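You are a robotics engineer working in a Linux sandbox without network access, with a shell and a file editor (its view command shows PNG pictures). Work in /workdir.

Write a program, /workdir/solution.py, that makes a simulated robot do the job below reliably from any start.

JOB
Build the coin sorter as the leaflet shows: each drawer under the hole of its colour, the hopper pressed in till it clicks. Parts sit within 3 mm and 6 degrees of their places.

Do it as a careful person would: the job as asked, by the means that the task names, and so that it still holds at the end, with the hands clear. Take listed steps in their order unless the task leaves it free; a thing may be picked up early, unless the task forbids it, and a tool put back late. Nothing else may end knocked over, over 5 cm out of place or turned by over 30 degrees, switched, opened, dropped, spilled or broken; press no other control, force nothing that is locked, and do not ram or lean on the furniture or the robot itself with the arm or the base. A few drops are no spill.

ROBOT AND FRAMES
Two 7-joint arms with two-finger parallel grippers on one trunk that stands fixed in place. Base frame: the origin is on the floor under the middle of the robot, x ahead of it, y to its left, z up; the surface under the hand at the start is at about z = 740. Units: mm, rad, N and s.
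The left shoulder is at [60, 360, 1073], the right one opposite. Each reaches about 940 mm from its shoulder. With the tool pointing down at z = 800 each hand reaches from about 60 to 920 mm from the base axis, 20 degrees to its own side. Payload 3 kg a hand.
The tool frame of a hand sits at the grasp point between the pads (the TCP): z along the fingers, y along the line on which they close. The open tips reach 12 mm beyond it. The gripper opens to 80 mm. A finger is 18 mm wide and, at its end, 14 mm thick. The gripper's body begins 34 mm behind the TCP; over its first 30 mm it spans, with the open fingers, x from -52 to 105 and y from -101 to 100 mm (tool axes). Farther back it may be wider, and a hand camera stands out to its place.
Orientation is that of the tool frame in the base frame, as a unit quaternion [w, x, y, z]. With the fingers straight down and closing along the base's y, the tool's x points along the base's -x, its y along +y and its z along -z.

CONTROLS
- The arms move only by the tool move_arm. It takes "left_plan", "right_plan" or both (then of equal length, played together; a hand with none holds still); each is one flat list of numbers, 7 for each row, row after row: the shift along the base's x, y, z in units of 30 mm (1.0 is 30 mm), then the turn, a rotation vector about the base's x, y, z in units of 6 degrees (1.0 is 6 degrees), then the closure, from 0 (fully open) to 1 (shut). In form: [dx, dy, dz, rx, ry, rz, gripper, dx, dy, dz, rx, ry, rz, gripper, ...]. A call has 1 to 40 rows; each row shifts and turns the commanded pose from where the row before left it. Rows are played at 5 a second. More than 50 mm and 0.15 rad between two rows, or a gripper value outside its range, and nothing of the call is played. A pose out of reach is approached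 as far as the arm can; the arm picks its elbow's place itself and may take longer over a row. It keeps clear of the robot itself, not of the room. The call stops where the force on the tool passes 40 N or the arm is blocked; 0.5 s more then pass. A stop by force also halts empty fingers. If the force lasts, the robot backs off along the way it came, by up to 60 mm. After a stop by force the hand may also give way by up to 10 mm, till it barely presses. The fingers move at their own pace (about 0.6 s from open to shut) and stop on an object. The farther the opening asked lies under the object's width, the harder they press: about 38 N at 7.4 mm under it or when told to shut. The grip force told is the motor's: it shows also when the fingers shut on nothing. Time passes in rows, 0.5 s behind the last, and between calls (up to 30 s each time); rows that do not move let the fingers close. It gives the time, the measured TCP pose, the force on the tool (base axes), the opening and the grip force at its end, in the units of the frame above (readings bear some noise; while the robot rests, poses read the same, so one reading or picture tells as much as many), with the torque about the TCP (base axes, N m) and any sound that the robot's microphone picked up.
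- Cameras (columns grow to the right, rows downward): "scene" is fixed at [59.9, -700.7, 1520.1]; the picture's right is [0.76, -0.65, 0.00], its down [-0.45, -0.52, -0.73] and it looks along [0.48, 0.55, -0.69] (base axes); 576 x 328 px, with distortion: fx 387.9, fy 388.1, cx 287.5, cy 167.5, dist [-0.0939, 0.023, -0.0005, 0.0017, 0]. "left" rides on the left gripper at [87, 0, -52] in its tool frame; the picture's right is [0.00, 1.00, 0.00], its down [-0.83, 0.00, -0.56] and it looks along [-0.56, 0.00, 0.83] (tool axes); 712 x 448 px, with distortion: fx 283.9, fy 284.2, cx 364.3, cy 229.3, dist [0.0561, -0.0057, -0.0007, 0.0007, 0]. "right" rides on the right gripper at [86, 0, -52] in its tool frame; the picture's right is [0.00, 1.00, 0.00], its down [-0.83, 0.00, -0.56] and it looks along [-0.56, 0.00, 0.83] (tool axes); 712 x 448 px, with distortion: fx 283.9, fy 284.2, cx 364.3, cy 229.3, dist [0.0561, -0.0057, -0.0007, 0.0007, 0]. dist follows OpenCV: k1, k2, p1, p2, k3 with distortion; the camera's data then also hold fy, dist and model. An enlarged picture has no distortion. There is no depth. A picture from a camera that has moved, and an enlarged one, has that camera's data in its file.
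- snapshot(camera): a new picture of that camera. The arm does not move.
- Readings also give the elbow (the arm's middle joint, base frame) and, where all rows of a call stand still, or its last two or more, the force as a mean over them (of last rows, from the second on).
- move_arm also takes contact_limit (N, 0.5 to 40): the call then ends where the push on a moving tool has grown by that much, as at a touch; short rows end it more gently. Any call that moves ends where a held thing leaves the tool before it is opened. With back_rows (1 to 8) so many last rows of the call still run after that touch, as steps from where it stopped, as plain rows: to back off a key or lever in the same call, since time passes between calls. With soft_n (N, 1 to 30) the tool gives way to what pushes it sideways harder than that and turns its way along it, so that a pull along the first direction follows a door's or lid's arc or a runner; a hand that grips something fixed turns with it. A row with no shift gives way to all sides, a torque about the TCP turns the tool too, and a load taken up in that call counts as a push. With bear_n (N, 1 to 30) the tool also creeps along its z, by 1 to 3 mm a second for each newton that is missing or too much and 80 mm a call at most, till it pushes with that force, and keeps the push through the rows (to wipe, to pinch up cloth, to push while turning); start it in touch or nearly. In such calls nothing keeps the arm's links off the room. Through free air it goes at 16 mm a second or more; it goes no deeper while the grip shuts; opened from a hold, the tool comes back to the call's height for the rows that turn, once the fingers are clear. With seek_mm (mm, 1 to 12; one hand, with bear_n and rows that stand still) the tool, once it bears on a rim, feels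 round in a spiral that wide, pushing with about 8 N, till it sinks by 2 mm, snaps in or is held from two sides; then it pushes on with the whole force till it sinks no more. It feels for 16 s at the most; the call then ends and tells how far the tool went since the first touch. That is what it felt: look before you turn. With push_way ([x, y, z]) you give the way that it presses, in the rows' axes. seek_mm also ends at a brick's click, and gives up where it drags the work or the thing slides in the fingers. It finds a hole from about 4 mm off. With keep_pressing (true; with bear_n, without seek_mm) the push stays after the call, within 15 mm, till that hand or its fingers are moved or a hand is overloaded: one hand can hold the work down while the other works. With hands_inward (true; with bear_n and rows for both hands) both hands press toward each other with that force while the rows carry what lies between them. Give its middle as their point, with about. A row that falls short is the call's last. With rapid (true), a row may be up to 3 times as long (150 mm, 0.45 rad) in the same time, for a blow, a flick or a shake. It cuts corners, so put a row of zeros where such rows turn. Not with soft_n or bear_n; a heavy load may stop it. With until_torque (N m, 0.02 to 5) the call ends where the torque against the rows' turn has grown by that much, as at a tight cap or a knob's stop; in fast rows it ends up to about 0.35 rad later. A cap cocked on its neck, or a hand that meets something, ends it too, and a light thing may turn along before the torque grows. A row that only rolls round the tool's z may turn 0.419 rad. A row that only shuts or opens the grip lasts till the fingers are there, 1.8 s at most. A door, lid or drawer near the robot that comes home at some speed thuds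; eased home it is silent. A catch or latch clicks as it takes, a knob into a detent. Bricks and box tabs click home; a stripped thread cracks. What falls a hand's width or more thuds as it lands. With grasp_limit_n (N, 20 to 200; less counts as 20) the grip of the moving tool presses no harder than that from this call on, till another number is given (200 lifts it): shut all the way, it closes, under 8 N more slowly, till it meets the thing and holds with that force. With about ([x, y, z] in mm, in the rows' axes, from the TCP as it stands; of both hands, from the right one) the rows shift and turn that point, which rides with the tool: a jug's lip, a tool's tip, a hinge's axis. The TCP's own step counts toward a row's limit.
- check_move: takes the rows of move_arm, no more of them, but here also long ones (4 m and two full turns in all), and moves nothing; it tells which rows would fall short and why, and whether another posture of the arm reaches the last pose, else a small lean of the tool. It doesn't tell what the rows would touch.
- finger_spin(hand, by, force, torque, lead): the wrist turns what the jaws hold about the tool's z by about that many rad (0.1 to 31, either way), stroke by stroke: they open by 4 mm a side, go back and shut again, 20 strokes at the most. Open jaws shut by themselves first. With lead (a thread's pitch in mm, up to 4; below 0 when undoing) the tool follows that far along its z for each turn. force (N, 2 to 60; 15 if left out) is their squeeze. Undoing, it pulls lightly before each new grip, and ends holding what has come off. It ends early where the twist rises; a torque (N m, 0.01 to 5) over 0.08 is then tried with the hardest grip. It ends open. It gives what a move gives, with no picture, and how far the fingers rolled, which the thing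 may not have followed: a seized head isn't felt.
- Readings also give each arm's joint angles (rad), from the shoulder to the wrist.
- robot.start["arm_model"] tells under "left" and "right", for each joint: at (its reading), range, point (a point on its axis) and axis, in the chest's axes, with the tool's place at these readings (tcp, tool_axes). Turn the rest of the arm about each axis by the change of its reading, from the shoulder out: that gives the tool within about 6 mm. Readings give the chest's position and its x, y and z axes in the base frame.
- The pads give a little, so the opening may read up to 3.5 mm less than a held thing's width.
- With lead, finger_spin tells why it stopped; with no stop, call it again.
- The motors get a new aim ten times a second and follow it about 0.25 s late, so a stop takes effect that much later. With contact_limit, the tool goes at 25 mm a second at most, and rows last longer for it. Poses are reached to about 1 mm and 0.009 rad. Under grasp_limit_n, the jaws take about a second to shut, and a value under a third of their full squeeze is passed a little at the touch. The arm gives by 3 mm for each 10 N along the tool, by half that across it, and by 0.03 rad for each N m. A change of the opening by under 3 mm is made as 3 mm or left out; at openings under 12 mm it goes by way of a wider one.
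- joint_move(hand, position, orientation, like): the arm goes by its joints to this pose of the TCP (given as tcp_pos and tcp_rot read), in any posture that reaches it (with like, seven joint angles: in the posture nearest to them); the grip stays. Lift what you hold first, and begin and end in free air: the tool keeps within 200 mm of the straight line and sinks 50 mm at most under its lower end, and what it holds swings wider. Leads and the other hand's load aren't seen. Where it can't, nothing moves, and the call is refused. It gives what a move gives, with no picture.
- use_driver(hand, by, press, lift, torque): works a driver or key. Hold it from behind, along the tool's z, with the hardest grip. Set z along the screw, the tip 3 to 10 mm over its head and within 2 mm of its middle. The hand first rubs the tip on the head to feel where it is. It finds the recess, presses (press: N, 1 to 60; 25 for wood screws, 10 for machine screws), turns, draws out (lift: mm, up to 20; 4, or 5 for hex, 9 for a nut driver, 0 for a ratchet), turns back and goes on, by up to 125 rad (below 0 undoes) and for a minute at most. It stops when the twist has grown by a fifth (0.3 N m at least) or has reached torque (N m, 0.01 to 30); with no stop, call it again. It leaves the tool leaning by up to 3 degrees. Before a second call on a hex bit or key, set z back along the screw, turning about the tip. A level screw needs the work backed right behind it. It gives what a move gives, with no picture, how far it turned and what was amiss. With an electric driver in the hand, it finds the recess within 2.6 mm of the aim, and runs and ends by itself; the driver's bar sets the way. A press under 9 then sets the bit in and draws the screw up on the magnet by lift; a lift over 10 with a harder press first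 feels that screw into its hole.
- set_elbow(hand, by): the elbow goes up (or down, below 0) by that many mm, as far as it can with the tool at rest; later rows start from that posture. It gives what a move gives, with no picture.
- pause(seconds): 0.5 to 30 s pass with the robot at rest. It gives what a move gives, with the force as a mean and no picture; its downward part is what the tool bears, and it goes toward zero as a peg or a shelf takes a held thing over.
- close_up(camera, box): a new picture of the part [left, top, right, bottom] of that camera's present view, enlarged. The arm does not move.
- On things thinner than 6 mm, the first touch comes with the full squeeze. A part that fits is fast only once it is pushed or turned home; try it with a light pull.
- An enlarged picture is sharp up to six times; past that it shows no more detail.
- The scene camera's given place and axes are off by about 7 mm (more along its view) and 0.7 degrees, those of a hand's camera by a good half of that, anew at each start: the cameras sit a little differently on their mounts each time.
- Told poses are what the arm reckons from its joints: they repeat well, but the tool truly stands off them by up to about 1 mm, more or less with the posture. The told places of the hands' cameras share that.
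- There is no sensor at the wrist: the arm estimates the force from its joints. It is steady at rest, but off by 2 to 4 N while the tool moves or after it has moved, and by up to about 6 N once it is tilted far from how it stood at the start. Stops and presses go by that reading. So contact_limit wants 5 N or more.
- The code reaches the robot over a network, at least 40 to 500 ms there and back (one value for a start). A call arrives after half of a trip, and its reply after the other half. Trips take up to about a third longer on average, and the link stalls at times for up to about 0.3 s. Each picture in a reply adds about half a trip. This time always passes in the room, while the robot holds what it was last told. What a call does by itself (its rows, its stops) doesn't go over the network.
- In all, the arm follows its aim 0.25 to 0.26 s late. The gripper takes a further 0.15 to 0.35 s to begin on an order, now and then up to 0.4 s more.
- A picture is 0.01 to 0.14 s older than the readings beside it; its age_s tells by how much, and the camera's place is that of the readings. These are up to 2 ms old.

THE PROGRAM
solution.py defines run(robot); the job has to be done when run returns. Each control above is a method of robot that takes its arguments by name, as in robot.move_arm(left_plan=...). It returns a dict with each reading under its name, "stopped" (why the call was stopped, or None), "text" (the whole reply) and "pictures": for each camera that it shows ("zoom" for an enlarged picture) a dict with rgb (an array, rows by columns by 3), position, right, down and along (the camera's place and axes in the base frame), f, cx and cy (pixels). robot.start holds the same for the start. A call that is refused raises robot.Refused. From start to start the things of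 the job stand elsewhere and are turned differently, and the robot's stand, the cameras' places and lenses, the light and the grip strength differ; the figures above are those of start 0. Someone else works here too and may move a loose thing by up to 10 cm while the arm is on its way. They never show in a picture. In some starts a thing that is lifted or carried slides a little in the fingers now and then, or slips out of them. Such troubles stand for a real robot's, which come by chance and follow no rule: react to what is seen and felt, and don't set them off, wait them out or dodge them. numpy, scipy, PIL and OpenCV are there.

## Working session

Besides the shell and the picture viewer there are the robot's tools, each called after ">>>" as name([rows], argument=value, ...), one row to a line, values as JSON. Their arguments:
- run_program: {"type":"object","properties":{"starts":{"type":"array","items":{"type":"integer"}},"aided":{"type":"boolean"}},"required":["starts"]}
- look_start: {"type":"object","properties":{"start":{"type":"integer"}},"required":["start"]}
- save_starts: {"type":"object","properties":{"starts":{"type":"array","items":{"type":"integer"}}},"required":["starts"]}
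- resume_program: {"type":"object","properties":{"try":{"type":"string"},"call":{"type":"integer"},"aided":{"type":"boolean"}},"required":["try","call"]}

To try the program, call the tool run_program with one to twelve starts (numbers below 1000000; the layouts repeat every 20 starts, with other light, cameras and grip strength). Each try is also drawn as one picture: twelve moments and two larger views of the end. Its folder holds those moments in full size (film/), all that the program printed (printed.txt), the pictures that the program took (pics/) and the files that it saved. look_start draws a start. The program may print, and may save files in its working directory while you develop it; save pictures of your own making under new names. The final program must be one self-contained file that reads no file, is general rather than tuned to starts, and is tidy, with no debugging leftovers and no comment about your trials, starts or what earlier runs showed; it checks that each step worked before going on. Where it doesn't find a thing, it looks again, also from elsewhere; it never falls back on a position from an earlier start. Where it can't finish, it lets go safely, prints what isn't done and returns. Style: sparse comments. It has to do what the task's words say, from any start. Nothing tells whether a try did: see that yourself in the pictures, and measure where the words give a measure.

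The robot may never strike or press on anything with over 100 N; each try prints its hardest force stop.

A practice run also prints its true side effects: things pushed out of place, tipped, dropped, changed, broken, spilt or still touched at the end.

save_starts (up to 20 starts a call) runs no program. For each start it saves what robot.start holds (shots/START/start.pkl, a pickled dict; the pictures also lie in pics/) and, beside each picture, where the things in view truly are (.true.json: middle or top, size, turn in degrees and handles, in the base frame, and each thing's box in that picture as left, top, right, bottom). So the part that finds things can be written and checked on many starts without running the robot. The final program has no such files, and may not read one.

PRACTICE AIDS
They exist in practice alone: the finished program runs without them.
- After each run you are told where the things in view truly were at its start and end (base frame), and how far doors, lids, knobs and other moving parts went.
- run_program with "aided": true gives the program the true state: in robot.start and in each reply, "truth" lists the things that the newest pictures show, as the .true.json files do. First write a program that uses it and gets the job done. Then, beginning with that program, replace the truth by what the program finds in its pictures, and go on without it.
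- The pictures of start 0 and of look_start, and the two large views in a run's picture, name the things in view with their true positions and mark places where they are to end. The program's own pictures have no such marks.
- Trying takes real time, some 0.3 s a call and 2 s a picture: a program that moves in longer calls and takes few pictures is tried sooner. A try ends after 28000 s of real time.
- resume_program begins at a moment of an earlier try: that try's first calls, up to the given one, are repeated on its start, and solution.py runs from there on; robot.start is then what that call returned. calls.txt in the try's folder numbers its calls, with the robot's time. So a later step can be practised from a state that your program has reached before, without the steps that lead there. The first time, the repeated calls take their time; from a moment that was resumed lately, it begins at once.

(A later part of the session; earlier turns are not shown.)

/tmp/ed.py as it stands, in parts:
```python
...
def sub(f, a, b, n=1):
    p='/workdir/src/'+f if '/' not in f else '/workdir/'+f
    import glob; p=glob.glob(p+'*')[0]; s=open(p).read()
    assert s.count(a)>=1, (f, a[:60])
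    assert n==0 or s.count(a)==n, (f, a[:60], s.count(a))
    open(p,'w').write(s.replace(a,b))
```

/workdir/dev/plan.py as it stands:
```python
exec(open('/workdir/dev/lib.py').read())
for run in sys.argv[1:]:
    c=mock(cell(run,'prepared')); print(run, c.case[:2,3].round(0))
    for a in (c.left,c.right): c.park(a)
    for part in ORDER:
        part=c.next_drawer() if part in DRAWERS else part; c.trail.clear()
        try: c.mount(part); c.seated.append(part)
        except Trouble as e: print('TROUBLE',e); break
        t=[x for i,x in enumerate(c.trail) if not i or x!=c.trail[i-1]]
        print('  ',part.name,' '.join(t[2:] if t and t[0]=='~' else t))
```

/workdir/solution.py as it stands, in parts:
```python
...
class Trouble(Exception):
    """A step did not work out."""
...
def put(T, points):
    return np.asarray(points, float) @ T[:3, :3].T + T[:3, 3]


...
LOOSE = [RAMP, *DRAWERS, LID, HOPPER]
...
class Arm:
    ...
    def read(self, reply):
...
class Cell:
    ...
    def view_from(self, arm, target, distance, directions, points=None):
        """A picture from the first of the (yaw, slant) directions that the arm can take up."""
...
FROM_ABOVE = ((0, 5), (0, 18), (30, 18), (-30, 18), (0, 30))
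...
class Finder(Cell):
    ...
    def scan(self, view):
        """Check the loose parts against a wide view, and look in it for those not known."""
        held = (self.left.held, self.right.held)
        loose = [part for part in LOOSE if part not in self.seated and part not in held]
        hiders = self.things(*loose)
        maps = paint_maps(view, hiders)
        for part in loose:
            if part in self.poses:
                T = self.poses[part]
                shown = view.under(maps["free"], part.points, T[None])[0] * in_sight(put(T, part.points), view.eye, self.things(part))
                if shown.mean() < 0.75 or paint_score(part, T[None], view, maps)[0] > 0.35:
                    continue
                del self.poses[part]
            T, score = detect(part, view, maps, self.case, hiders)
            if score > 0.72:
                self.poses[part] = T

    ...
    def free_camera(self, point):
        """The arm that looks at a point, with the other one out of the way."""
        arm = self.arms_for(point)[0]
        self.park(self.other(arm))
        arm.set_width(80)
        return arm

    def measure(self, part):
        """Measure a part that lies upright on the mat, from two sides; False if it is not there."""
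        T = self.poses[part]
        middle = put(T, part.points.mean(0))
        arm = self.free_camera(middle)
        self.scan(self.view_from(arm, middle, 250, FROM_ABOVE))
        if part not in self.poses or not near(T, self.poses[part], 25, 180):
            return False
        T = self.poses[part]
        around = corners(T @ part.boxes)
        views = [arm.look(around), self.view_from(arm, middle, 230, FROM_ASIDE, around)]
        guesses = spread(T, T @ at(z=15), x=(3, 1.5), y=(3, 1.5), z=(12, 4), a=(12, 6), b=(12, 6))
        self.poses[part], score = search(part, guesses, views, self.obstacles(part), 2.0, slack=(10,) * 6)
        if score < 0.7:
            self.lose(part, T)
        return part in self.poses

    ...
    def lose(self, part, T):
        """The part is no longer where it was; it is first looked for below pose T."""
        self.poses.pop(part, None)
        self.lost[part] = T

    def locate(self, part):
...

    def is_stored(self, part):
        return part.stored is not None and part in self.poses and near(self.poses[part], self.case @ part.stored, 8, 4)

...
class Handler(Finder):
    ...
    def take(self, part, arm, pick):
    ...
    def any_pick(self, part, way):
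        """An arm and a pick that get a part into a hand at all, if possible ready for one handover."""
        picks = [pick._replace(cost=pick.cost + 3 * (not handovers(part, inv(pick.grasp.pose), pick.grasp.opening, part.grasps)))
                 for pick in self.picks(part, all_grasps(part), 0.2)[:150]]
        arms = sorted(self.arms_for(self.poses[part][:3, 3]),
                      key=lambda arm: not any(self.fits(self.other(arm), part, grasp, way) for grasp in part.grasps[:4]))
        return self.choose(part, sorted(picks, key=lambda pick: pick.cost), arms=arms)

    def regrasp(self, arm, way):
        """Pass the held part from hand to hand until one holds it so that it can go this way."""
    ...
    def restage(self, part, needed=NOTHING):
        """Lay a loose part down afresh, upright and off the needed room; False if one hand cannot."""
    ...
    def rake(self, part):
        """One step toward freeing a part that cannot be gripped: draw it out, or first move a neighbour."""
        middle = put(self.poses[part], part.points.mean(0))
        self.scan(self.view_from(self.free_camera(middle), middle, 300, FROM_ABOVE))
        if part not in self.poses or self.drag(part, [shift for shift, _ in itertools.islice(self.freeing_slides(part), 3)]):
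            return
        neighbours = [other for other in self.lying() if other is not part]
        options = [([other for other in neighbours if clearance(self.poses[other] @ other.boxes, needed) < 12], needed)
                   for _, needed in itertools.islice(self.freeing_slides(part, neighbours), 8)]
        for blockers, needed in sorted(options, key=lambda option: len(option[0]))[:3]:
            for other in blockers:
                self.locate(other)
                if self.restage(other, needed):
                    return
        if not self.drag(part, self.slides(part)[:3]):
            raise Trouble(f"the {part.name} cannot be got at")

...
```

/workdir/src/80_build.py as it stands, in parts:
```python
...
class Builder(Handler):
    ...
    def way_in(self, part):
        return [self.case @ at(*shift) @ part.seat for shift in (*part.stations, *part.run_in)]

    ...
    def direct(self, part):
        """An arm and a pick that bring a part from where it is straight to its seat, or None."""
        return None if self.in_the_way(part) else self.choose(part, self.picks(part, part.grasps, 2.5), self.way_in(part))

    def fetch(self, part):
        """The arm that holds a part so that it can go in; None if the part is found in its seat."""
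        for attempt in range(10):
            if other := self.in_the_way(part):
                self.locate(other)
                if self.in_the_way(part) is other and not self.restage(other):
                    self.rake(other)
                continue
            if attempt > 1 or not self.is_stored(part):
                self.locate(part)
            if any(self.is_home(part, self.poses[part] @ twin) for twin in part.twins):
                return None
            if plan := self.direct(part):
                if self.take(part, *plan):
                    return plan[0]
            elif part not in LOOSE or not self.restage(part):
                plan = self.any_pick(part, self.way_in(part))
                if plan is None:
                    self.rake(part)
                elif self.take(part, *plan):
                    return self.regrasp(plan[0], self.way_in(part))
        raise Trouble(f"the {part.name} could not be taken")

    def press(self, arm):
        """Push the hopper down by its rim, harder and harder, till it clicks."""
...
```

>>> run_program(starts=[242,247,252,258])

```text
start 242: the program ran to its end; ended at 1860 s after 1253 calls; force stops 0; side effects: none; picture: runs/043_start242/film.png
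truly, at the start (base frame, mm): tall divider middle [693.0, 116.0, 792.0], turned -90.0 degrees; short divider middle [608.0, 116.0, 784.0], turned -90.0 degrees; coin ramp middle [567.0, 277.0, 754.0], turned -61.0 degrees; front pane middle [713.0, -311.0, 786.0], turned -90.0 degrees; yellow coin drawer middle [484.0, 31.0, 761.0], turned -90.0 degrees; red coin drawer middle [484.0, -49.0, 761.0], turned -90.0 degrees; green coin drawer middle [444.0, -176.0, 761.0], turned 58.0 degrees; sorter lid middle [603.0, -311.0, 782.0], turned -90.0 degrees; coin hopper middle [464.0, -275.0, 762.0], turned -5.0 degrees; sorter kit board middle [588.0, -49.0, 753.0], turned -90.0 degrees; sorter case middle [647.0, -49.0, 806.0], turned -90.0 degrees
truly, at the end (base frame, mm): tall divider middle [629.0, 40.0, 749.0], turned -25.0 degrees; short divider middle [729.0, -83.0, 783.0], turned -1.0 degrees; coin ramp middle [732.0, -47.0, 801.0], turned -93.0 degrees; front pane middle [701.0, -52.0, 826.0], turned -92.0 degrees; yellow coin drawer middle [674.0, 190.0, 761.0], turned -92.0 degrees; red coin drawer middle [541.0, -47.0, 761.0], turned -91.0 degrees; green coin drawer middle [505.0, -170.0, 761.0], turned 56.0 degrees; sorter lid middle [662.0, -312.0, 782.0], turned -90.0 degrees; coin hopper middle [521.0, -271.0, 762.0], turned -7.0 degrees

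start 247: the program ran to its end; ended at 1057 s after 783 calls; force stops 0; side effects: none; picture: runs/043_start247/film.png
truly, at the start (base frame, mm): tall divider middle [793.0, 16.0, 792.0], turned -90.0 degrees; short divider middle [708.0, 16.0, 784.0], turned -90.0 degrees; coin ramp middle [585.0, 95.0, 760.0], turned -34.0 degrees; front pane middle [813.0, -411.0, 786.0], turned -90.0 degrees; yellow coin drawer middle [640.0, -64.0, 761.0], turned 24.0 degrees; red coin drawer middle [585.0, -149.0, 761.0], turned -90.0 degrees; green coin drawer middle [562.0, -233.0, 761.0], turned -55.0 degrees; sorter lid middle [585.0, -444.0, 776.0], turned 9.0 degrees; coin hopper middle [553.0, -347.0, 762.0], turned 8.0 degrees; sorter kit board middle [688.0, -149.0, 753.0], turned -90.0 degrees; sorter case middle [747.0, -149.0, 806.0], turned -90.0 degrees
truly, at the end (base frame, mm): tall divider middle [761.0, -118.0, 791.0], turned -1.0 degrees; short divider middle [761.0, -178.0, 783.0], turned -1.0 degrees; coin ramp middle [761.0, -150.0, 825.0], turned -90.0 degrees; front pane middle [732.0, -149.0, 826.0], turned -90.0 degrees; yellow coin drawer middle [750.0, -148.0, 771.0], turned -90.0 degrees; red coin drawer middle [750.0, -208.0, 771.0], turned -90.0 degrees; green coin drawer middle [750.0, -89.0, 771.0], turned -90.0 degrees; sorter lid middle [759.0, -148.0, 890.0], turned -90.0 degrees; coin hopper middle [760.0, -88.0, 880.0], turned 16.0 degrees

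start 252: the program ran to its end; ended at 1258 s after 884 calls; force stops 0; side effects: none; picture: runs/043_start252/film.png
truly, at the start (base frame, mm): tall divider middle [593.0, 66.0, 792.0], turned -90.0 degrees; short divider middle [508.0, 66.0, 784.0], turned -90.0 degrees; coin ramp middle [398.0, 193.0, 762.0], turned -141.0 degrees; front pane middle [613.0, -361.0, 786.0], turned -90.0 degrees; yellow coin drawer middle [423.0, -14.0, 761.0], turned -167.0 degrees; red coin drawer middle [411.0, -104.0, 761.0], turned -78.0 degrees; green coin drawer middle [438.0, -192.0, 761.0], turned -11.0 degrees; sorter lid middle [503.0, -361.0, 782.0], turned -90.0 degrees; coin hopper middle [404.0, -352.0, 762.0], turned -92.0 degrees; sorter case middle [547.0, -99.0, 806.0], turned -90.0 degrees; sorter leaflet middle [804.0, -208.0, 873.0], turned -92.0 degrees; sorter kit board middle [488.0, -99.0, 753.0], turned -90.0 degrees
truly, at the end (base frame, mm): tall divider middle [561.0, -69.0, 791.0], turned 0.0 degrees; short divider middle [560.0, -128.0, 783.0], turned 0.0 degrees; coin ramp middle [561.0, -101.0, 825.0], turned -90.0 degrees; front pane middle [532.0, -98.0, 826.0], turned -90.0 degrees; yellow coin drawer middle [550.0, -98.0, 771.0], turned -90.0 degrees; red coin drawer middle [551.0, -157.0, 771.0], turned -90.0 degrees; green coin drawer middle [551.0, -39.0, 771.0], turned -90.0 degrees; sorter lid middle [559.0, -98.0, 890.0], turned -90.0 degrees; coin hopper middle [561.0, -38.0, 880.0], turned 125.0 degrees

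start 258: the program ran to its end; ended at 973 s after 740 calls; force stops 0; side effects: none; picture: runs/043_start258/film.png
truly, at the start (base frame, mm): tall divider middle [643.0, 166.0, 792.0], turned -90.0 degrees; short divider middle [558.0, 166.0, 784.0], turned -90.0 degrees; coin ramp middle [438.0, 182.0, 761.0], turned 9.0 degrees; front pane middle [663.0, -261.0, 786.0], turned -90.0 degrees; yellow coin drawer middle [434.0, 81.0, 761.0], turned -90.0 degrees; red coin drawer middle [434.0, 1.0, 761.0], turned -90.0 degrees; green coin drawer middle [381.0, -81.0, 761.0], turned 104.0 degrees; sorter lid middle [551.0, -281.0, 782.0], turned 75.0 degrees; coin hopper middle [426.0, -270.0, 762.0], turned -139.0 degrees; sorter case middle [597.0, 1.0, 806.0], turned -90.0 degrees; sorter kit board middle [538.0, 1.0, 753.0], turned -90.0 degrees; sorter leaflet middle [843.0, 126.0, 873.0], turned -90.0 degrees
truly, at the end (base frame, mm): tall divider middle [610.0, 31.0, 791.0], turned -1.0 degrees; short divider middle [610.0, -29.0, 783.0], turned -1.0 degrees; coin ramp middle [610.0, -1.0, 825.0], turned -90.0 degrees; front pane middle [581.0, 0.0, 826.0], turned -90.0 degrees; yellow coin drawer middle [600.0, 1.0, 771.0], turned -90.0 degrees; red coin drawer middle [600.0, -58.0, 771.0], turned -90.0 degrees; green coin drawer middle [600.0, 61.0, 771.0], turned -90.0 degrees; sorter lid middle [608.0, 1.0, 890.0], turned -90.0 degrees; coin hopper middle [610.0, 61.0, 880.0], turned -178.0 degrees
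```

```bash
cd /workdir; ./lg 043_start242 45; ./lg 043_start247; ./lg 043_start252;  ./lg 043_start258
```

```text
== 043_start242
t186 MISHAP the tall divider slipped out of the hand v 28
 make_out tall divider (([-88,93,-9.]),([0.43,0.9 ,0. ])) 0.93 v [30,31,32]
t253 grip yellow drawer left True 2.4
t256 INJECTED drop yellow drawer [-163. 90. 56.]
t259 MISHAP the yellow drawer slipped out of the hand v 38
 make_out tall divider (([-88,93,-9.]),([ 0.43,0.9 ,-0. ])) 0.86 v [40,41,42]
t306 ! left F [1.4 1. 1. ] [553.1 29.5 786.6]
t307 ! left F [0.1 0.3 1.9] [553.2 29.3 786.6]
t309 grip tall divider left False 66.9
 make_out tall divider (([-88,93,-9.]),([ 0.43,0.9 ,-0. ])) 0.86 v [44,45,46]
t344 ! left F [ 0.7 -0.8 1.8] [552. 29. 786.8]
t346 ! left F [ 0.3 -0.7 2.4] [552. 28.5 786.7]
t347 grip tall divider left False 66.9
 make_out tall divider (([-88,93,-9.]),([0.43,0.9 ,0. ])) 0.85 v [48,49,50]
t379 ! left F [ 0.5 -0.7 2. ] [546.9 18.5 786.7]
t380 ! left F [ 1. -0.3 1. ] [547.4 18.1 786.7]
t382 grip tall divider left False 66.9
 make_out tall divider (([-88,93,-9.]),([ 0.43,0.9 ,-0. ])) 0.84 v [52,53,54]
t414 ! left F [1. 0.9 2.1] [546.5 18.4 786.8]
t415 ! left F [1.6 1.1 2.1] [546.9 17.7 786.7]
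t417 grip tall divider left False 66.9
 make_out tall divider (([-88,93,-9.]),([ 0.43,0.9 ,-0. ])) 0.84 v [56,57,58]
t446 ! left F [-0.4 -0.2 3.1] [552.4 29.3 786.9]
t447 ! left F [0.3 0.5 2.3] [552.6 29.4 786.9]
t448 grip tall divider left False 66.9
 make_out tall divider (([-88,93,-9.]),([ 0.43,0.9 ,-0. ])) 0.84 v [60,61,62]
t483 ! left F [0.7 0.2 2. ] [552.7 29.2 786.8]
t484 ! left F [2. 0. 2.6] [552.5 29.1 786.9]
t486 grip tall divider left False 66.9
 make_out tall divider (([-88,93,-9.]),([0.43,0.9 ,0. ])) 0.83 v [64,65,66]
t514 ! left F [0.7 0.7 2.3] [546.3 18.1 786.9]
t515 ! left F [-0.2 -0.5 3. ] [546.8 18.1 786.9]
t517 grip tall divider left False 66.9
 make_out tall divider (([-88,93,-9.]),([0.43,0.9 ,0. ])) 0.84 v [68,69,70]
t548 ! left F [ 0.8 -1.5 3. ] [547.4 18.3 786.7]
t549 ! left F [0. 1.3 2.4] [547.4 18.5 786.8]
t550 grip tall divider left False 66.9
 make_out tall divider (([-87,93,-9.]),([ 0.43,0.9 ,-0. ])) 0.84 v [72,73,74]
t586 ! left F [ 1. -0.5 2.7] [552.4 29.5 786.9]
t588 ! left F [-0.4 -0.2 3. ] [552.8 29.7 787. ]
t589 grip tall divider left False 66.9
 make_out tall divider (([-88,93,-9.]),([ 0.43,0.9 ,-0. ])) 0.84 v [76,77,78]
t622 ! left F [ 1.5 -0.4 3.3] [552.9 29.6 787. ]
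t624 ! left F [ 0.6 -0.3 3.2] [552.5 29.4 787. ]
t625 grip tall divider left False 66.9
== 043_start247
t273 INJECTED drop ramp [-12. 0. 146.]
t236 MISHAP the ramp slipped out of the hand v 44
 make_out ramp (([-12,0,93.]),([ 0.01,-0.26,0.96])) 0.33 v [46,47,48]
 make_out ramp (([ 4,-3,60.]),([ 0.71,0.24,-0.67])) 0.83 v [49,50,51]
t332 recheck ramp False 0.56 v 52
t332 grip ramp left False 53.6
 make_out ramp (([-15,-2,81.]),([ 0.71,0.23,-0.67])) 0.82 v [53,54,55]
t368 recheck ramp False 0.51 v 56
t368 grip ramp left False 53.6
 make_out ramp (([-14,-5,78.]),([-0.04,-0.32,0.95])) 0.93 v [57,58,59]
t409 grip ramp right True 2.2
t461 grip pane right True 2.5
t533 grip red drawer right True 7.4
t596 grip yellow drawer left True 52.7
t608 INJECTED drop yellow drawer [-121. 240. 11.]
t612 ! left F [-0.1 0.1 -0.7] [632.5 91.3 772.3]
t614 ! left F [ 0.2 -0.3 -0.4] [632.9 91. 772.4]
t617 LAID [-113. 240. -10. 0. 0. 0.]
t647 grip yellow drawer left True 7.2
t710 grip green drawer right True 7.4
t721 INJECTED drop green drawer [-170. -22. 50.]
t683 MISHAP the green drawer slipped out of the hand v 103
 make_out green drawer (([-139,-2,7.]),([-0.01,0. ,1. ])) 0.94 v [105,106,107]
t762 grip green drawer right True 52.9
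t777 LAID [-113. -168. -10. 0. 0. -45.]
t806 grip green drawer right True 7.2
t866 grip lid right True 5.8
t879 INJECTED drop lid [-51. 8. 127.]
t883 ! right F [-0.9 1.4 0.5] [ 702.3 -151.3 908.9]
t885 ! right F [-2. 0.2 0.4] [ 708.3 -151.5 912. ]
t886 ! right F [-2.2 -1. 3.2] [ 714.8 -151.4 914.6]
t888 ! right F [-2.7 0.6 3. ] [ 722.2 -151.3 917.7]
t890 ! right F [-1.9 0.7 1.5] [ 730.8 -151.1 920.5]
t891 ! right F [-2.1 0.7 2.6] [ 736.1 -151. 921.7]
t893 ! right F [-0.3 0.5 2.1] [ 742.5 -151. 922.9]
t894 ! right F [-0.6 0.6 3.4] [ 744.4 -151.1 922.9]
t896 SLID lid [ 0.1 15.4 0. ] 0.99 v 125
t839 MISHAP the right arm did not get through: None v 125
t916 LAID [ -65. -168. -4. 0. 0. 90.]
t942 grip lid right True 5.8
t998 grip hopper right True 51.7
t1054 DONE []
== 043_start252
t255 INJECTED drop ramp [-65. 12. 100.]
t258 MISHAP the ramp slipped out of the hand v 38
 make_out ramp (([-66,19,11.]),([-0. ,0.16,0.99])) 0.95 v [40,41,42]
t307 grip ramp right True 1.8
t264 MISHAP the right arm did not get through: None v 44
t360 grip ramp right True 2.3
REFUSED right [ 361.9 -162.8 916.8] [ 468.13 -84.23 1051.27] [-0.33 0.13 1.09 2.42 2.68 -0.54 -0.44] [-1.03 1.03 1.86 2.
REFUSED right [ 361.9 -162.8 916.8] [ 439.51 72.23 1000.22] [-0.33 0.13 1.09 2.42 2.68 -0.54 -0.44] [-0.68 0.58 1.47 2.3
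t432 grip pane right True 2.5
t518 grip yellow drawer left True 52.9
t522 INJECTED drop yellow drawer [-123. 114. 78.]
t524 MISHAP the yellow drawer slipped out of the hand v 70
t562 grip green drawer right True 52.9
t570 INJECTED drop green drawer [-145. -168. 39.]
t531 MISHAP the green drawer slipped out of the hand v 77
t611 grip yellow drawer left True 52.9
t624 LAID [-113. 240. -10. 0. 0. -0.]
 make_out green drawer (([-145,-170,7.]),([ 0,-0,1.])) 0.92 v [85,86,87]
t666 grip green drawer left True 7.4
t731 grip red drawer right True 7.4
t794 grip yellow drawer left True 7.4
t860 grip lid right True 5.8
t867 INJECTED drop (swing) lid [-121. -186. 62.]
t831 MISHAP the lid slipped out of the hand v 113
 make_out lid (([-123,-187,15.]),([0.05,0.19,0.98])) 1.0 v [115,116,117]
t923 grip lid right True 5.8
t949 ! right F [1. 2.7 1.2] [559.4 -99.8 896. ]
t965 INSPECT lid False 0.35 [ 2. 1.2 -0.8 -0.2 -0.3 0.9] v 125
t831 MISHAP the lid is not in its seat v 125
 make_out lid (([ 11,12,114.]),([-0.01,-0.04,1. ])) 0.91 v [127,128,129]
 make_out lid (([ 11,11,114.]),([-0.01,-0.03,1. ])) 0.85 v [130,131,132]
t1024 grip lid right True 5.8
t1092 grip hopper right True 53.1
t1106 INJECTED drop hopper [-39. 60. 148.]
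t1058 MISHAP the hopper slipped out of the hand v 144
 make_out hopper (([-139,67,-4.]),([-0.01,0. ,-1. ])) 0.92 v [146,147,148]
 make_out hopper (([-139,67,-3.]),([-0. ,-0.01,-1. ])) 0.88 v [149,150,151]
t1169 grip hopper left True 53.1
t1196 grip hopper right True 53.1
t1202 HANDOVER from left True
t1256 DONE []
== 043_start258
t263 INJECTED drop ramp [13. -2. 87.]
t266 MISHAP the ramp slipped out of the hand v 41
 make_out ramp (([12,-6,65.]),([-0.01,-0.26,0.97])) 0.86 v [43,44,45]
t314 grip ramp left True 2.3
t370 grip pane right True 2.5
t445 grip yellow drawer left True 7.4
t449 INJECTED drop yellow drawer [-77. 0. 47.]
t452 MISHAP the yellow drawer slipped out of the hand v 67
 make_out yellow drawer (([-76,-0,9.]),([-0.21,0. ,0.98])) 0.9 v [69,70,71]
t493 grip yellow drawer right True 53.1
t506 LAID [-137. -168. -10. 0. 0. -0.]
t528 grip yellow drawer right True 7.4
t587 grip red drawer right True 7.4
t638 grip green drawer right True 7.6
t642 INJECTED drop green drawer [-191. -66. 59.]
t617 MISHAP the green drawer slipped out of the hand v 95
 make_out green drawer (([-183,-68,6.]),([-0. ,0.01,1. ])) 0.95 v [97,98,99]
t684 grip green drawer right True 7.4
t746 grip lid right True 5.8
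t753 INJECTED drop (swing) lid [-159. -212. 148.]
t718 MISHAP the lid slipped out of the hand v 109
 make_out lid (([-171,-200,-5.]),([-0.05,-0. ,1. ])) 0.83 v [111,112,113]
t797 grip lid right True 5.8
t855 grip hopper right True 51.8
t861 INJECTED drop (swing) hopper [-104. -19. 178.]
t863 ! right None {'heard': 'thud'} [ 1.4 -1.9 -0.6] [492.6 -17.4 939.5]
t833 MISHAP the hopper slipped out of the hand v 124
 make_out hopper (([-106,-19,12.]),([0,0,1.])) 0.99 v [126,127,128]
 make_out hopper (([-105,-19,11.]),([0,0,1.])) 0.97 v [129,130,131]
t916 grip hopper right True 53.4
t969 DONE []
```

```bash
cd /workdir; python3 - <<'E'
exec(open('/workdir/dev/ed.py').read())
sub('60','''                del self.poses[part]
            T, score = detect''','''                self.lose(part, T)
            T, score = detect''')
sub('60','''    def is_stored(self''','''    def find_lost(self, wanted):
        """Find the other parts that have gone astray, so that the hands keep clear of them."""
        for part in [part for part in self.lost if part is not wanted and part not in self.poses]:
            with suppress(Trouble):
                self.locate(part)
            del self.lost[part]

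    def is_stored(self''')
sub('80','''        for attempt in range(10):
            if other''','''        for attempt in range(12):
            self.find_lost(part)
            if other''')
sub('80','''                if self.take(part, *plan):
                    return plan[0]
''','''                if self.take(part, *plan):
                    return plan[0]
                if part not in LOOSE:
                    self.survey(part)
''')
sub('80','''                    return self.regrasp(plan[0], self.way_in(part))
''','''                    return self.regrasp(plan[0], self.way_in(part))
                elif part not in LOOSE:
                    self.survey(part)
''')
sub('70','''        middle = put(self.poses[part], part.points.mean(0))
        self.scan(self.view_from(self.free_camera(middle), middle, 300, FROM_ABOVE))
''','''        self.survey(part)
''')
sub('60','''    def measure(self''','''    def survey(self, part):
        """Check what lies round a part."""
        middle = put(self.poses[part], part.points.mean(0))
        self.scan(self.view_from(self.free_camera(middle), middle, 300, FROM_ABOVE))

    def measure(self''')
s=open('src/80_build.py').read()
a=s.index('            if plan := self.direct(part):'); b=s.index('        raise Trouble(f"the {part.name} could not be taken")')
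s=s[:a]+'''            direct = self.direct(part)
            if not direct and part in LOOSE and self.restage(part):
                continue
            plan = direct or self.any_pick(part, self.way_in(part))
            if not plan:
                self.rake(part)
            elif self.take(part, *plan):
                return plan[0] if direct else self.regrasp(plan[0], self.way_in(part))
            elif part not in LOOSE:
                self.survey(part)
'''+s[b:]
open('src/80_build.py','w').write(s)
E
sed -n '/def fetch/,/could not be taken/p' src/80_build.py; cat src/*.py > solution.py; python3 -m pyflakes solution.py 2>/dev/null; python3 -c "import runpy; runpy.run_path('solution.py')"; python3 dev/plan.py 031_start69 029_start23 | cut -c1-100
```

```text
    def fetch(self, part):
        """The arm that holds a part so that it can go in; None if the part is found in its seat."""
        for attempt in range(12):
            self.find_lost(part)
            if other := self.in_the_way(part):
                self.locate(other)
                if self.in_the_way(part) is other and not self.restage(other):
                    self.rake(other)
                continue
            if attempt > 1 or not self.is_stored(part):
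                self.locate(part)
            if any(self.is_home(part, self.poses[part] @ twin) for twin in part.twins):
                return None
            direct = self.direct(part)
            if not direct and part in LOOSE and self.restage(part):
                continue
            plan = direct or self.any_pick(part, self.way_in(part))
            if not plan:
                self.rake(part)
            elif self.take(part, *plan):
                return plan[0] if direct else self.regrasp(plan[0], self.way_in(part))
            elif part not in LOOSE:
                self.survey(part)
        raise Trouble(f"the {part.name} could not be taken")
031_start69 [547. -50.]
   short divider -38,164,3 -38,164,16 ~ -88,164,41 -88,108,32 -71,50,35 -53,-29,40 12,-29,39 12,-29,
   tall divider 46,164,16 -53,164,41 -79,127,41 -93,85,48 -103,29,56 -53,29,56 12,29,56 12,29,-9
   ramp -99,295,38 -89,264,39 -89,264,14 -89,264,-10 -89,264,12 -89,264,39 -138,263,64 -111,3,34 -61
   pane 65,-262,3 65,-262,16 ~ -34,-262,66 -56,0,73 -56,0,118 -16,0,116 -16,0,31
   yellow drawer -130,22,37 -130,22,87 -143,240,39 -143,240,14 -143,240,-10 ~ -132,125,10 -132,125,3
   red drawer -143,240,12 -143,240,39 -110,-59,46 -60,-59,21 -57,-59,0 -34,-59,0 4,-59,0
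   green drawer -177,-90,10 -177,-90,37 -167,-263,39 -167,-263,14 -167,-263,-10 -167,-263,12 -167,-2
   lid -26,-240,30 -76,-240,80 -128,14,94 -128,14,139 ~ -77,-13,186 -127,-13,186 ~ -123,-2,173 -73,-
   hopper -156,-196,37 -156,-196,122 ~ -116,59,150 -67,59,125 12,59,123 12,59,109
029_start23 [697. -49.]
   short divider -38,164,3 -38,164,16 -88,164,41 -93,123,38 -83,84,45 -65,33,54 -53,-29,64 -53,-29,3
   tall divider 46,164,16 -53,164,41 -75,139,39 -86,111,45 -92,74,50 -103,29,56 -53,29,56 12,29,56 1
   ramp -74,261,12 -74,261,39 -124,261,39 -111,3,74 -61,3,119 12,3,117 12,0,68 12,0,37
   pane 65,-262,3 65,-262,16 ~ -34,-261,66 -56,0,73 -56,0,118 -16,0,116 -16,0,31
   red drawer -102,0,11 -102,0,39 -102,0,89 -117,-163,64 -117,-163,39 -117,-163,14 -117,-163,-10 ~ -
   yellow drawer -164,128,39 -185,103,8 -148,81,10 -110,0,47 -60,0,22 -57,0,0 -34,0,0 4,0,0
   green drawer -225,29,33 -225,29,58 -231,33,29 -220,57,9 -186,79,8 -142,80,21 -110,59,46 -60,59,21
   lid -26,-244,29 -76,-244,29 -123,-1,78 -73,-1,123 12,-1,121 12,-1,106
   hopper -172,-251,14 -172,-251,41 -116,59,80 -67,59,125 12,59,123 12,59,109
```

>>> run_program(starts=[300,304,306,310,314,317])

```text
start 300: the program ran to its end; ended at 851 s after 571 calls; force stops 0; side effects: none; picture: runs/044_start300/film.png
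truly, at the start (base frame, mm): tall divider middle [643.0, 16.0, 792.0], turned -90.0 degrees; short divider middle [558.0, 16.0, 784.0], turned -90.0 degrees; coin ramp middle [459.0, 195.0, 760.0], turned 169.0 degrees; front pane middle [663.0, -411.0, 786.0], turned -90.0 degrees; yellow coin drawer middle [489.0, -46.0, 761.0], turned 65.0 degrees; red coin drawer middle [462.0, -151.0, 761.0], turned -105.0 degrees; green coin drawer middle [383.0, -268.0, 761.0], turned -45.0 degrees; sorter lid middle [554.0, -411.0, 782.0], turned -90.0 degrees; coin hopper middle [405.0, -400.0, 762.0], turned 157.0 degrees; sorter case middle [597.0, -149.0, 806.0], turned -90.0 degrees; sorter leaflet middle [834.0, -233.0, 873.0], turned -90.0 degrees; sorter kit board middle [538.0, -149.0, 753.0], turned -90.0 degrees
truly, at the end (base frame, mm): tall divider middle [611.0, -118.0, 791.0], turned -1.0 degrees; short divider middle [611.0, -178.0, 783.0], turned -1.0 degrees; coin ramp middle [611.0, -150.0, 825.0], turned -90.0 degrees; front pane middle [582.0, -148.0, 826.0], turned -90.0 degrees; yellow coin drawer middle [600.0, -147.0, 771.0], turned -90.0 degrees; red coin drawer middle [601.0, -208.0, 771.0], turned -90.0 degrees; green coin drawer middle [600.0, -89.0, 771.0], turned -90.0 degrees; sorter lid middle [609.0, -148.0, 890.0], turned -90.0 degrees; coin hopper middle [611.0, -88.0, 880.0], turned 153.0 degrees

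start 304: the program ran to its end; ended at 713 s after 536 calls; force stops 0; side effects: none; picture: runs/044_start304/film.png
truly, at the start (base frame, mm): tall divider middle [693.0, 66.0, 792.0], turned -90.0 degrees; short divider middle [608.0, 66.0, 784.0], turned -90.0 degrees; coin ramp middle [635.0, 215.0, 754.0], turned 110.0 degrees; front pane middle [713.0, -361.0, 786.0], turned -90.0 degrees; yellow coin drawer middle [513.0, 16.0, 761.0], turned 81.0 degrees; red coin drawer middle [485.0, -99.0, 761.0], turned -90.0 degrees; green coin drawer middle [518.0, -192.0, 761.0], turned 7.0 degrees; sorter lid middle [628.0, -354.0, 782.0], turned -102.0 degrees; coin hopper middle [498.0, -342.0, 762.0], turned -41.0 degrees; sorter case middle [647.0, -99.0, 806.0], turned -90.0 degrees; sorter kit board middle [588.0, -99.0, 753.0], turned -90.0 degrees; sorter leaflet middle [931.0, -91.0, 873.0], turned -89.0 degrees
truly, at the end (base frame, mm): tall divider middle [660.0, -69.0, 791.0], turned -1.0 degrees; short divider middle [661.0, -128.0, 783.0], turned -1.0 degrees; coin ramp middle [660.0, -101.0, 825.0], turned -90.0 degrees; front pane middle [631.0, -99.0, 826.0], turned -90.0 degrees; yellow coin drawer middle [650.0, -99.0, 771.0], turned -90.0 degrees; red coin drawer middle [651.0, -159.0, 771.0], turned -90.0 degrees; green coin drawer middle [651.0, -38.0, 771.0], turned -90.0 degrees; sorter lid middle [659.0, -98.0, 890.0], turned -90.0 degrees; coin hopper middle [661.0, -38.0, 880.0], turned -46.0 degrees

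start 306: the program ran to its end; ended at 844 s after 600 calls; force stops 0; side effects: none; picture: runs/044_start306/film.png
truly, at the start (base frame, mm): tall divider middle [793.0, 66.0, 792.0], turned -90.0 degrees; short divider middle [708.0, 66.0, 784.0], turned -90.0 degrees; coin ramp middle [665.0, 150.0, 760.0], turned 93.0 degrees; front pane middle [813.0, -361.0, 786.0], turned -90.0 degrees; yellow coin drawer middle [584.0, -19.0, 761.0], turned -90.0 degrees; red coin drawer middle [584.0, -99.0, 761.0], turned -90.0 degrees; green coin drawer middle [584.0, -179.0, 761.0], turned -90.0 degrees; sorter lid middle [751.0, -382.0, 780.0], turned 80.0 degrees; coin hopper middle [542.0, -307.0, 762.0], turned 48.0 degrees
truly, at the end (base frame, mm): tall divider middle [760.0, -69.0, 791.0], turned -1.0 degrees; short divider middle [761.0, -129.0, 783.0], turned -1.0 degrees; coin ramp middle [760.0, -101.0, 825.0], turned -90.0 degrees; front pane middle [732.0, -99.0, 826.0], turned -90.0 degrees; yellow coin drawer middle [751.0, -99.0, 771.0], turned -90.0 degrees; red coin drawer middle [751.0, -158.0, 771.0], turned -90.0 degrees; green coin drawer middle [751.0, -40.0, 771.0], turned -90.0 degrees; sorter lid middle [759.0, -99.0, 890.0], turned -90.0 degrees; coin hopper middle [761.0, -39.0, 880.0], turned 50.0 degrees

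start 310: the program ran to its end; ended at 1047 s after 736 calls; force stops 0; side effects: none; picture: runs/044_start310/film.png
truly, at the start (base frame, mm): tall divider middle [743.0, 116.0, 792.0], turned -90.0 degrees; short divider middle [658.0, 116.0, 784.0], turned -90.0 degrees; coin ramp middle [533.0, 283.0, 754.0], turned -92.0 degrees; front pane middle [763.0, -311.0, 786.0], turned -90.0 degrees; yellow coin drawer middle [563.0, 70.0, 761.0], turned 112.0 degrees; red coin drawer middle [539.0, -81.0, 761.0], turned 88.0 degrees; green coin drawer middle [564.0, -366.0, 761.0], turned 117.0 degrees; sorter lid middle [653.0, -311.0, 782.0], turned -90.0 degrees; coin hopper middle [510.0, -219.0, 762.0], turned 2.0 degrees; sorter case middle [697.0, -49.0, 806.0], turned -90.0 degrees; sorter kit board middle [638.0, -49.0, 753.0], turned -90.0 degrees
truly, at the end (base frame, mm): tall divider middle [710.0, -19.0, 791.0], turned -1.0 degrees; short divider middle [711.0, -79.0, 783.0], turned 0.0 degrees; coin ramp middle [710.0, -51.0, 825.0], turned -90.0 degrees; front pane middle [682.0, -49.0, 826.0], turned -90.0 degrees; yellow coin drawer middle [701.0, -50.0, 771.0], turned -90.0 degrees; red coin drawer middle [701.0, -109.0, 771.0], turned -90.0 degrees; green coin drawer middle [701.0, 11.0, 771.0], turned -90.0 degrees; sorter lid middle [709.0, -49.0, 890.0], turned -90.0 degrees; coin hopper middle [710.0, 11.0, 880.0], turned -3.0 degrees

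start 314: the program ran to its end; ended at 1020 s after 698 calls; force stops 0; side effects: none; picture: runs/044_start314/film.png
truly, at the start (base frame, mm): tall divider middle [693.0, 116.0, 792.0], turned -90.0 degrees; short divider middle [608.0, 116.0, 784.0], turned -90.0 degrees; coin ramp middle [674.0, 247.0, 754.0], turned 64.0 degrees; front pane middle [713.0, -311.0, 786.0], turned -90.0 degrees; yellow coin drawer middle [530.0, 57.0, 761.0], turned 73.0 degrees; red coin drawer middle [522.0, -73.0, 761.0], turned 96.0 degrees; green coin drawer middle [426.0, -137.0, 760.0], turned -148.0 degrees; sorter lid middle [586.0, -329.0, 781.0], turned -6.0 degrees; coin hopper middle [486.0, -232.0, 762.0], turned 14.0 degrees; sorter case middle [647.0, -49.0, 806.0], turned -90.0 degrees; sorter kit board middle [588.0, -49.0, 753.0], turned -90.0 degrees; sorter leaflet middle [905.0, -4.0, 873.0], turned -83.0 degrees
truly, at the end (base frame, mm): tall divider middle [660.0, -18.0, 791.0], turned -1.0 degrees; short divider middle [661.0, -78.0, 783.0], turned -1.0 degrees; coin ramp middle [660.0, -50.0, 825.0], turned -90.0 degrees; front pane middle [631.0, -49.0, 826.0], turned -90.0 degrees; yellow coin drawer middle [651.0, -48.0, 771.0], turned -90.0 degrees; red coin drawer middle [651.0, -107.0, 771.0], turned -90.0 degrees; green coin drawer middle [651.0, 11.0, 771.0], turned -90.0 degrees; sorter lid middle [659.0, -48.0, 890.0], turned -90.0 degrees; coin hopper middle [661.0, 12.0, 880.0], turned 14.0 degrees

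start 317: the program ran to its end; ended at 776 s after 544 calls; force stops 0; side effects: none; picture: runs/044_start317/film.png
truly, at the start (base frame, mm): tall divider middle [793.0, 66.0, 792.0], turned -90.0 degrees; short divider middle [708.0, 66.0, 784.0], turned -90.0 degrees; coin ramp middle [602.0, 177.0, 754.0], turned 2.0 degrees; front pane middle [813.0, -361.0, 786.0], turned -90.0 degrees; yellow coin drawer middle [627.0, 21.0, 761.0], turned 171.0 degrees; red coin drawer middle [585.0, -99.0, 761.0], turned -90.0 degrees; green coin drawer middle [527.0, -300.0, 760.0], turned 92.0 degrees; sorter lid middle [704.0, -361.0, 782.0], turned -90.0 degrees; coin hopper middle [617.0, -375.0, 762.0], turned -159.0 degrees; sorter kit board middle [688.0, -99.0, 753.0], turned -90.0 degrees; sorter case middle [747.0, -99.0, 806.0], turned -90.0 degrees
truly, at the end (base frame, mm): tall divider middle [760.0, -69.0, 791.0], turned -1.0 degrees; short divider middle [761.0, -128.0, 783.0], turned 0.0 degrees; coin ramp middle [761.0, -101.0, 825.0], turned -90.0 degrees; front pane middle [731.0, -100.0, 826.0], turned -90.0 degrees; yellow coin drawer middle [751.0, -99.0, 771.0], turned -90.0 degrees; red coin drawer middle [750.0, -157.0, 771.0], turned -90.0 degrees; green coin drawer middle [751.0, -39.0, 771.0], turned -90.0 degrees; sorter lid middle [758.0, -99.0, 890.0], turned -90.0 degrees; coin hopper middle [760.0, -39.0, 880.0], turned -154.0 degrees
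```

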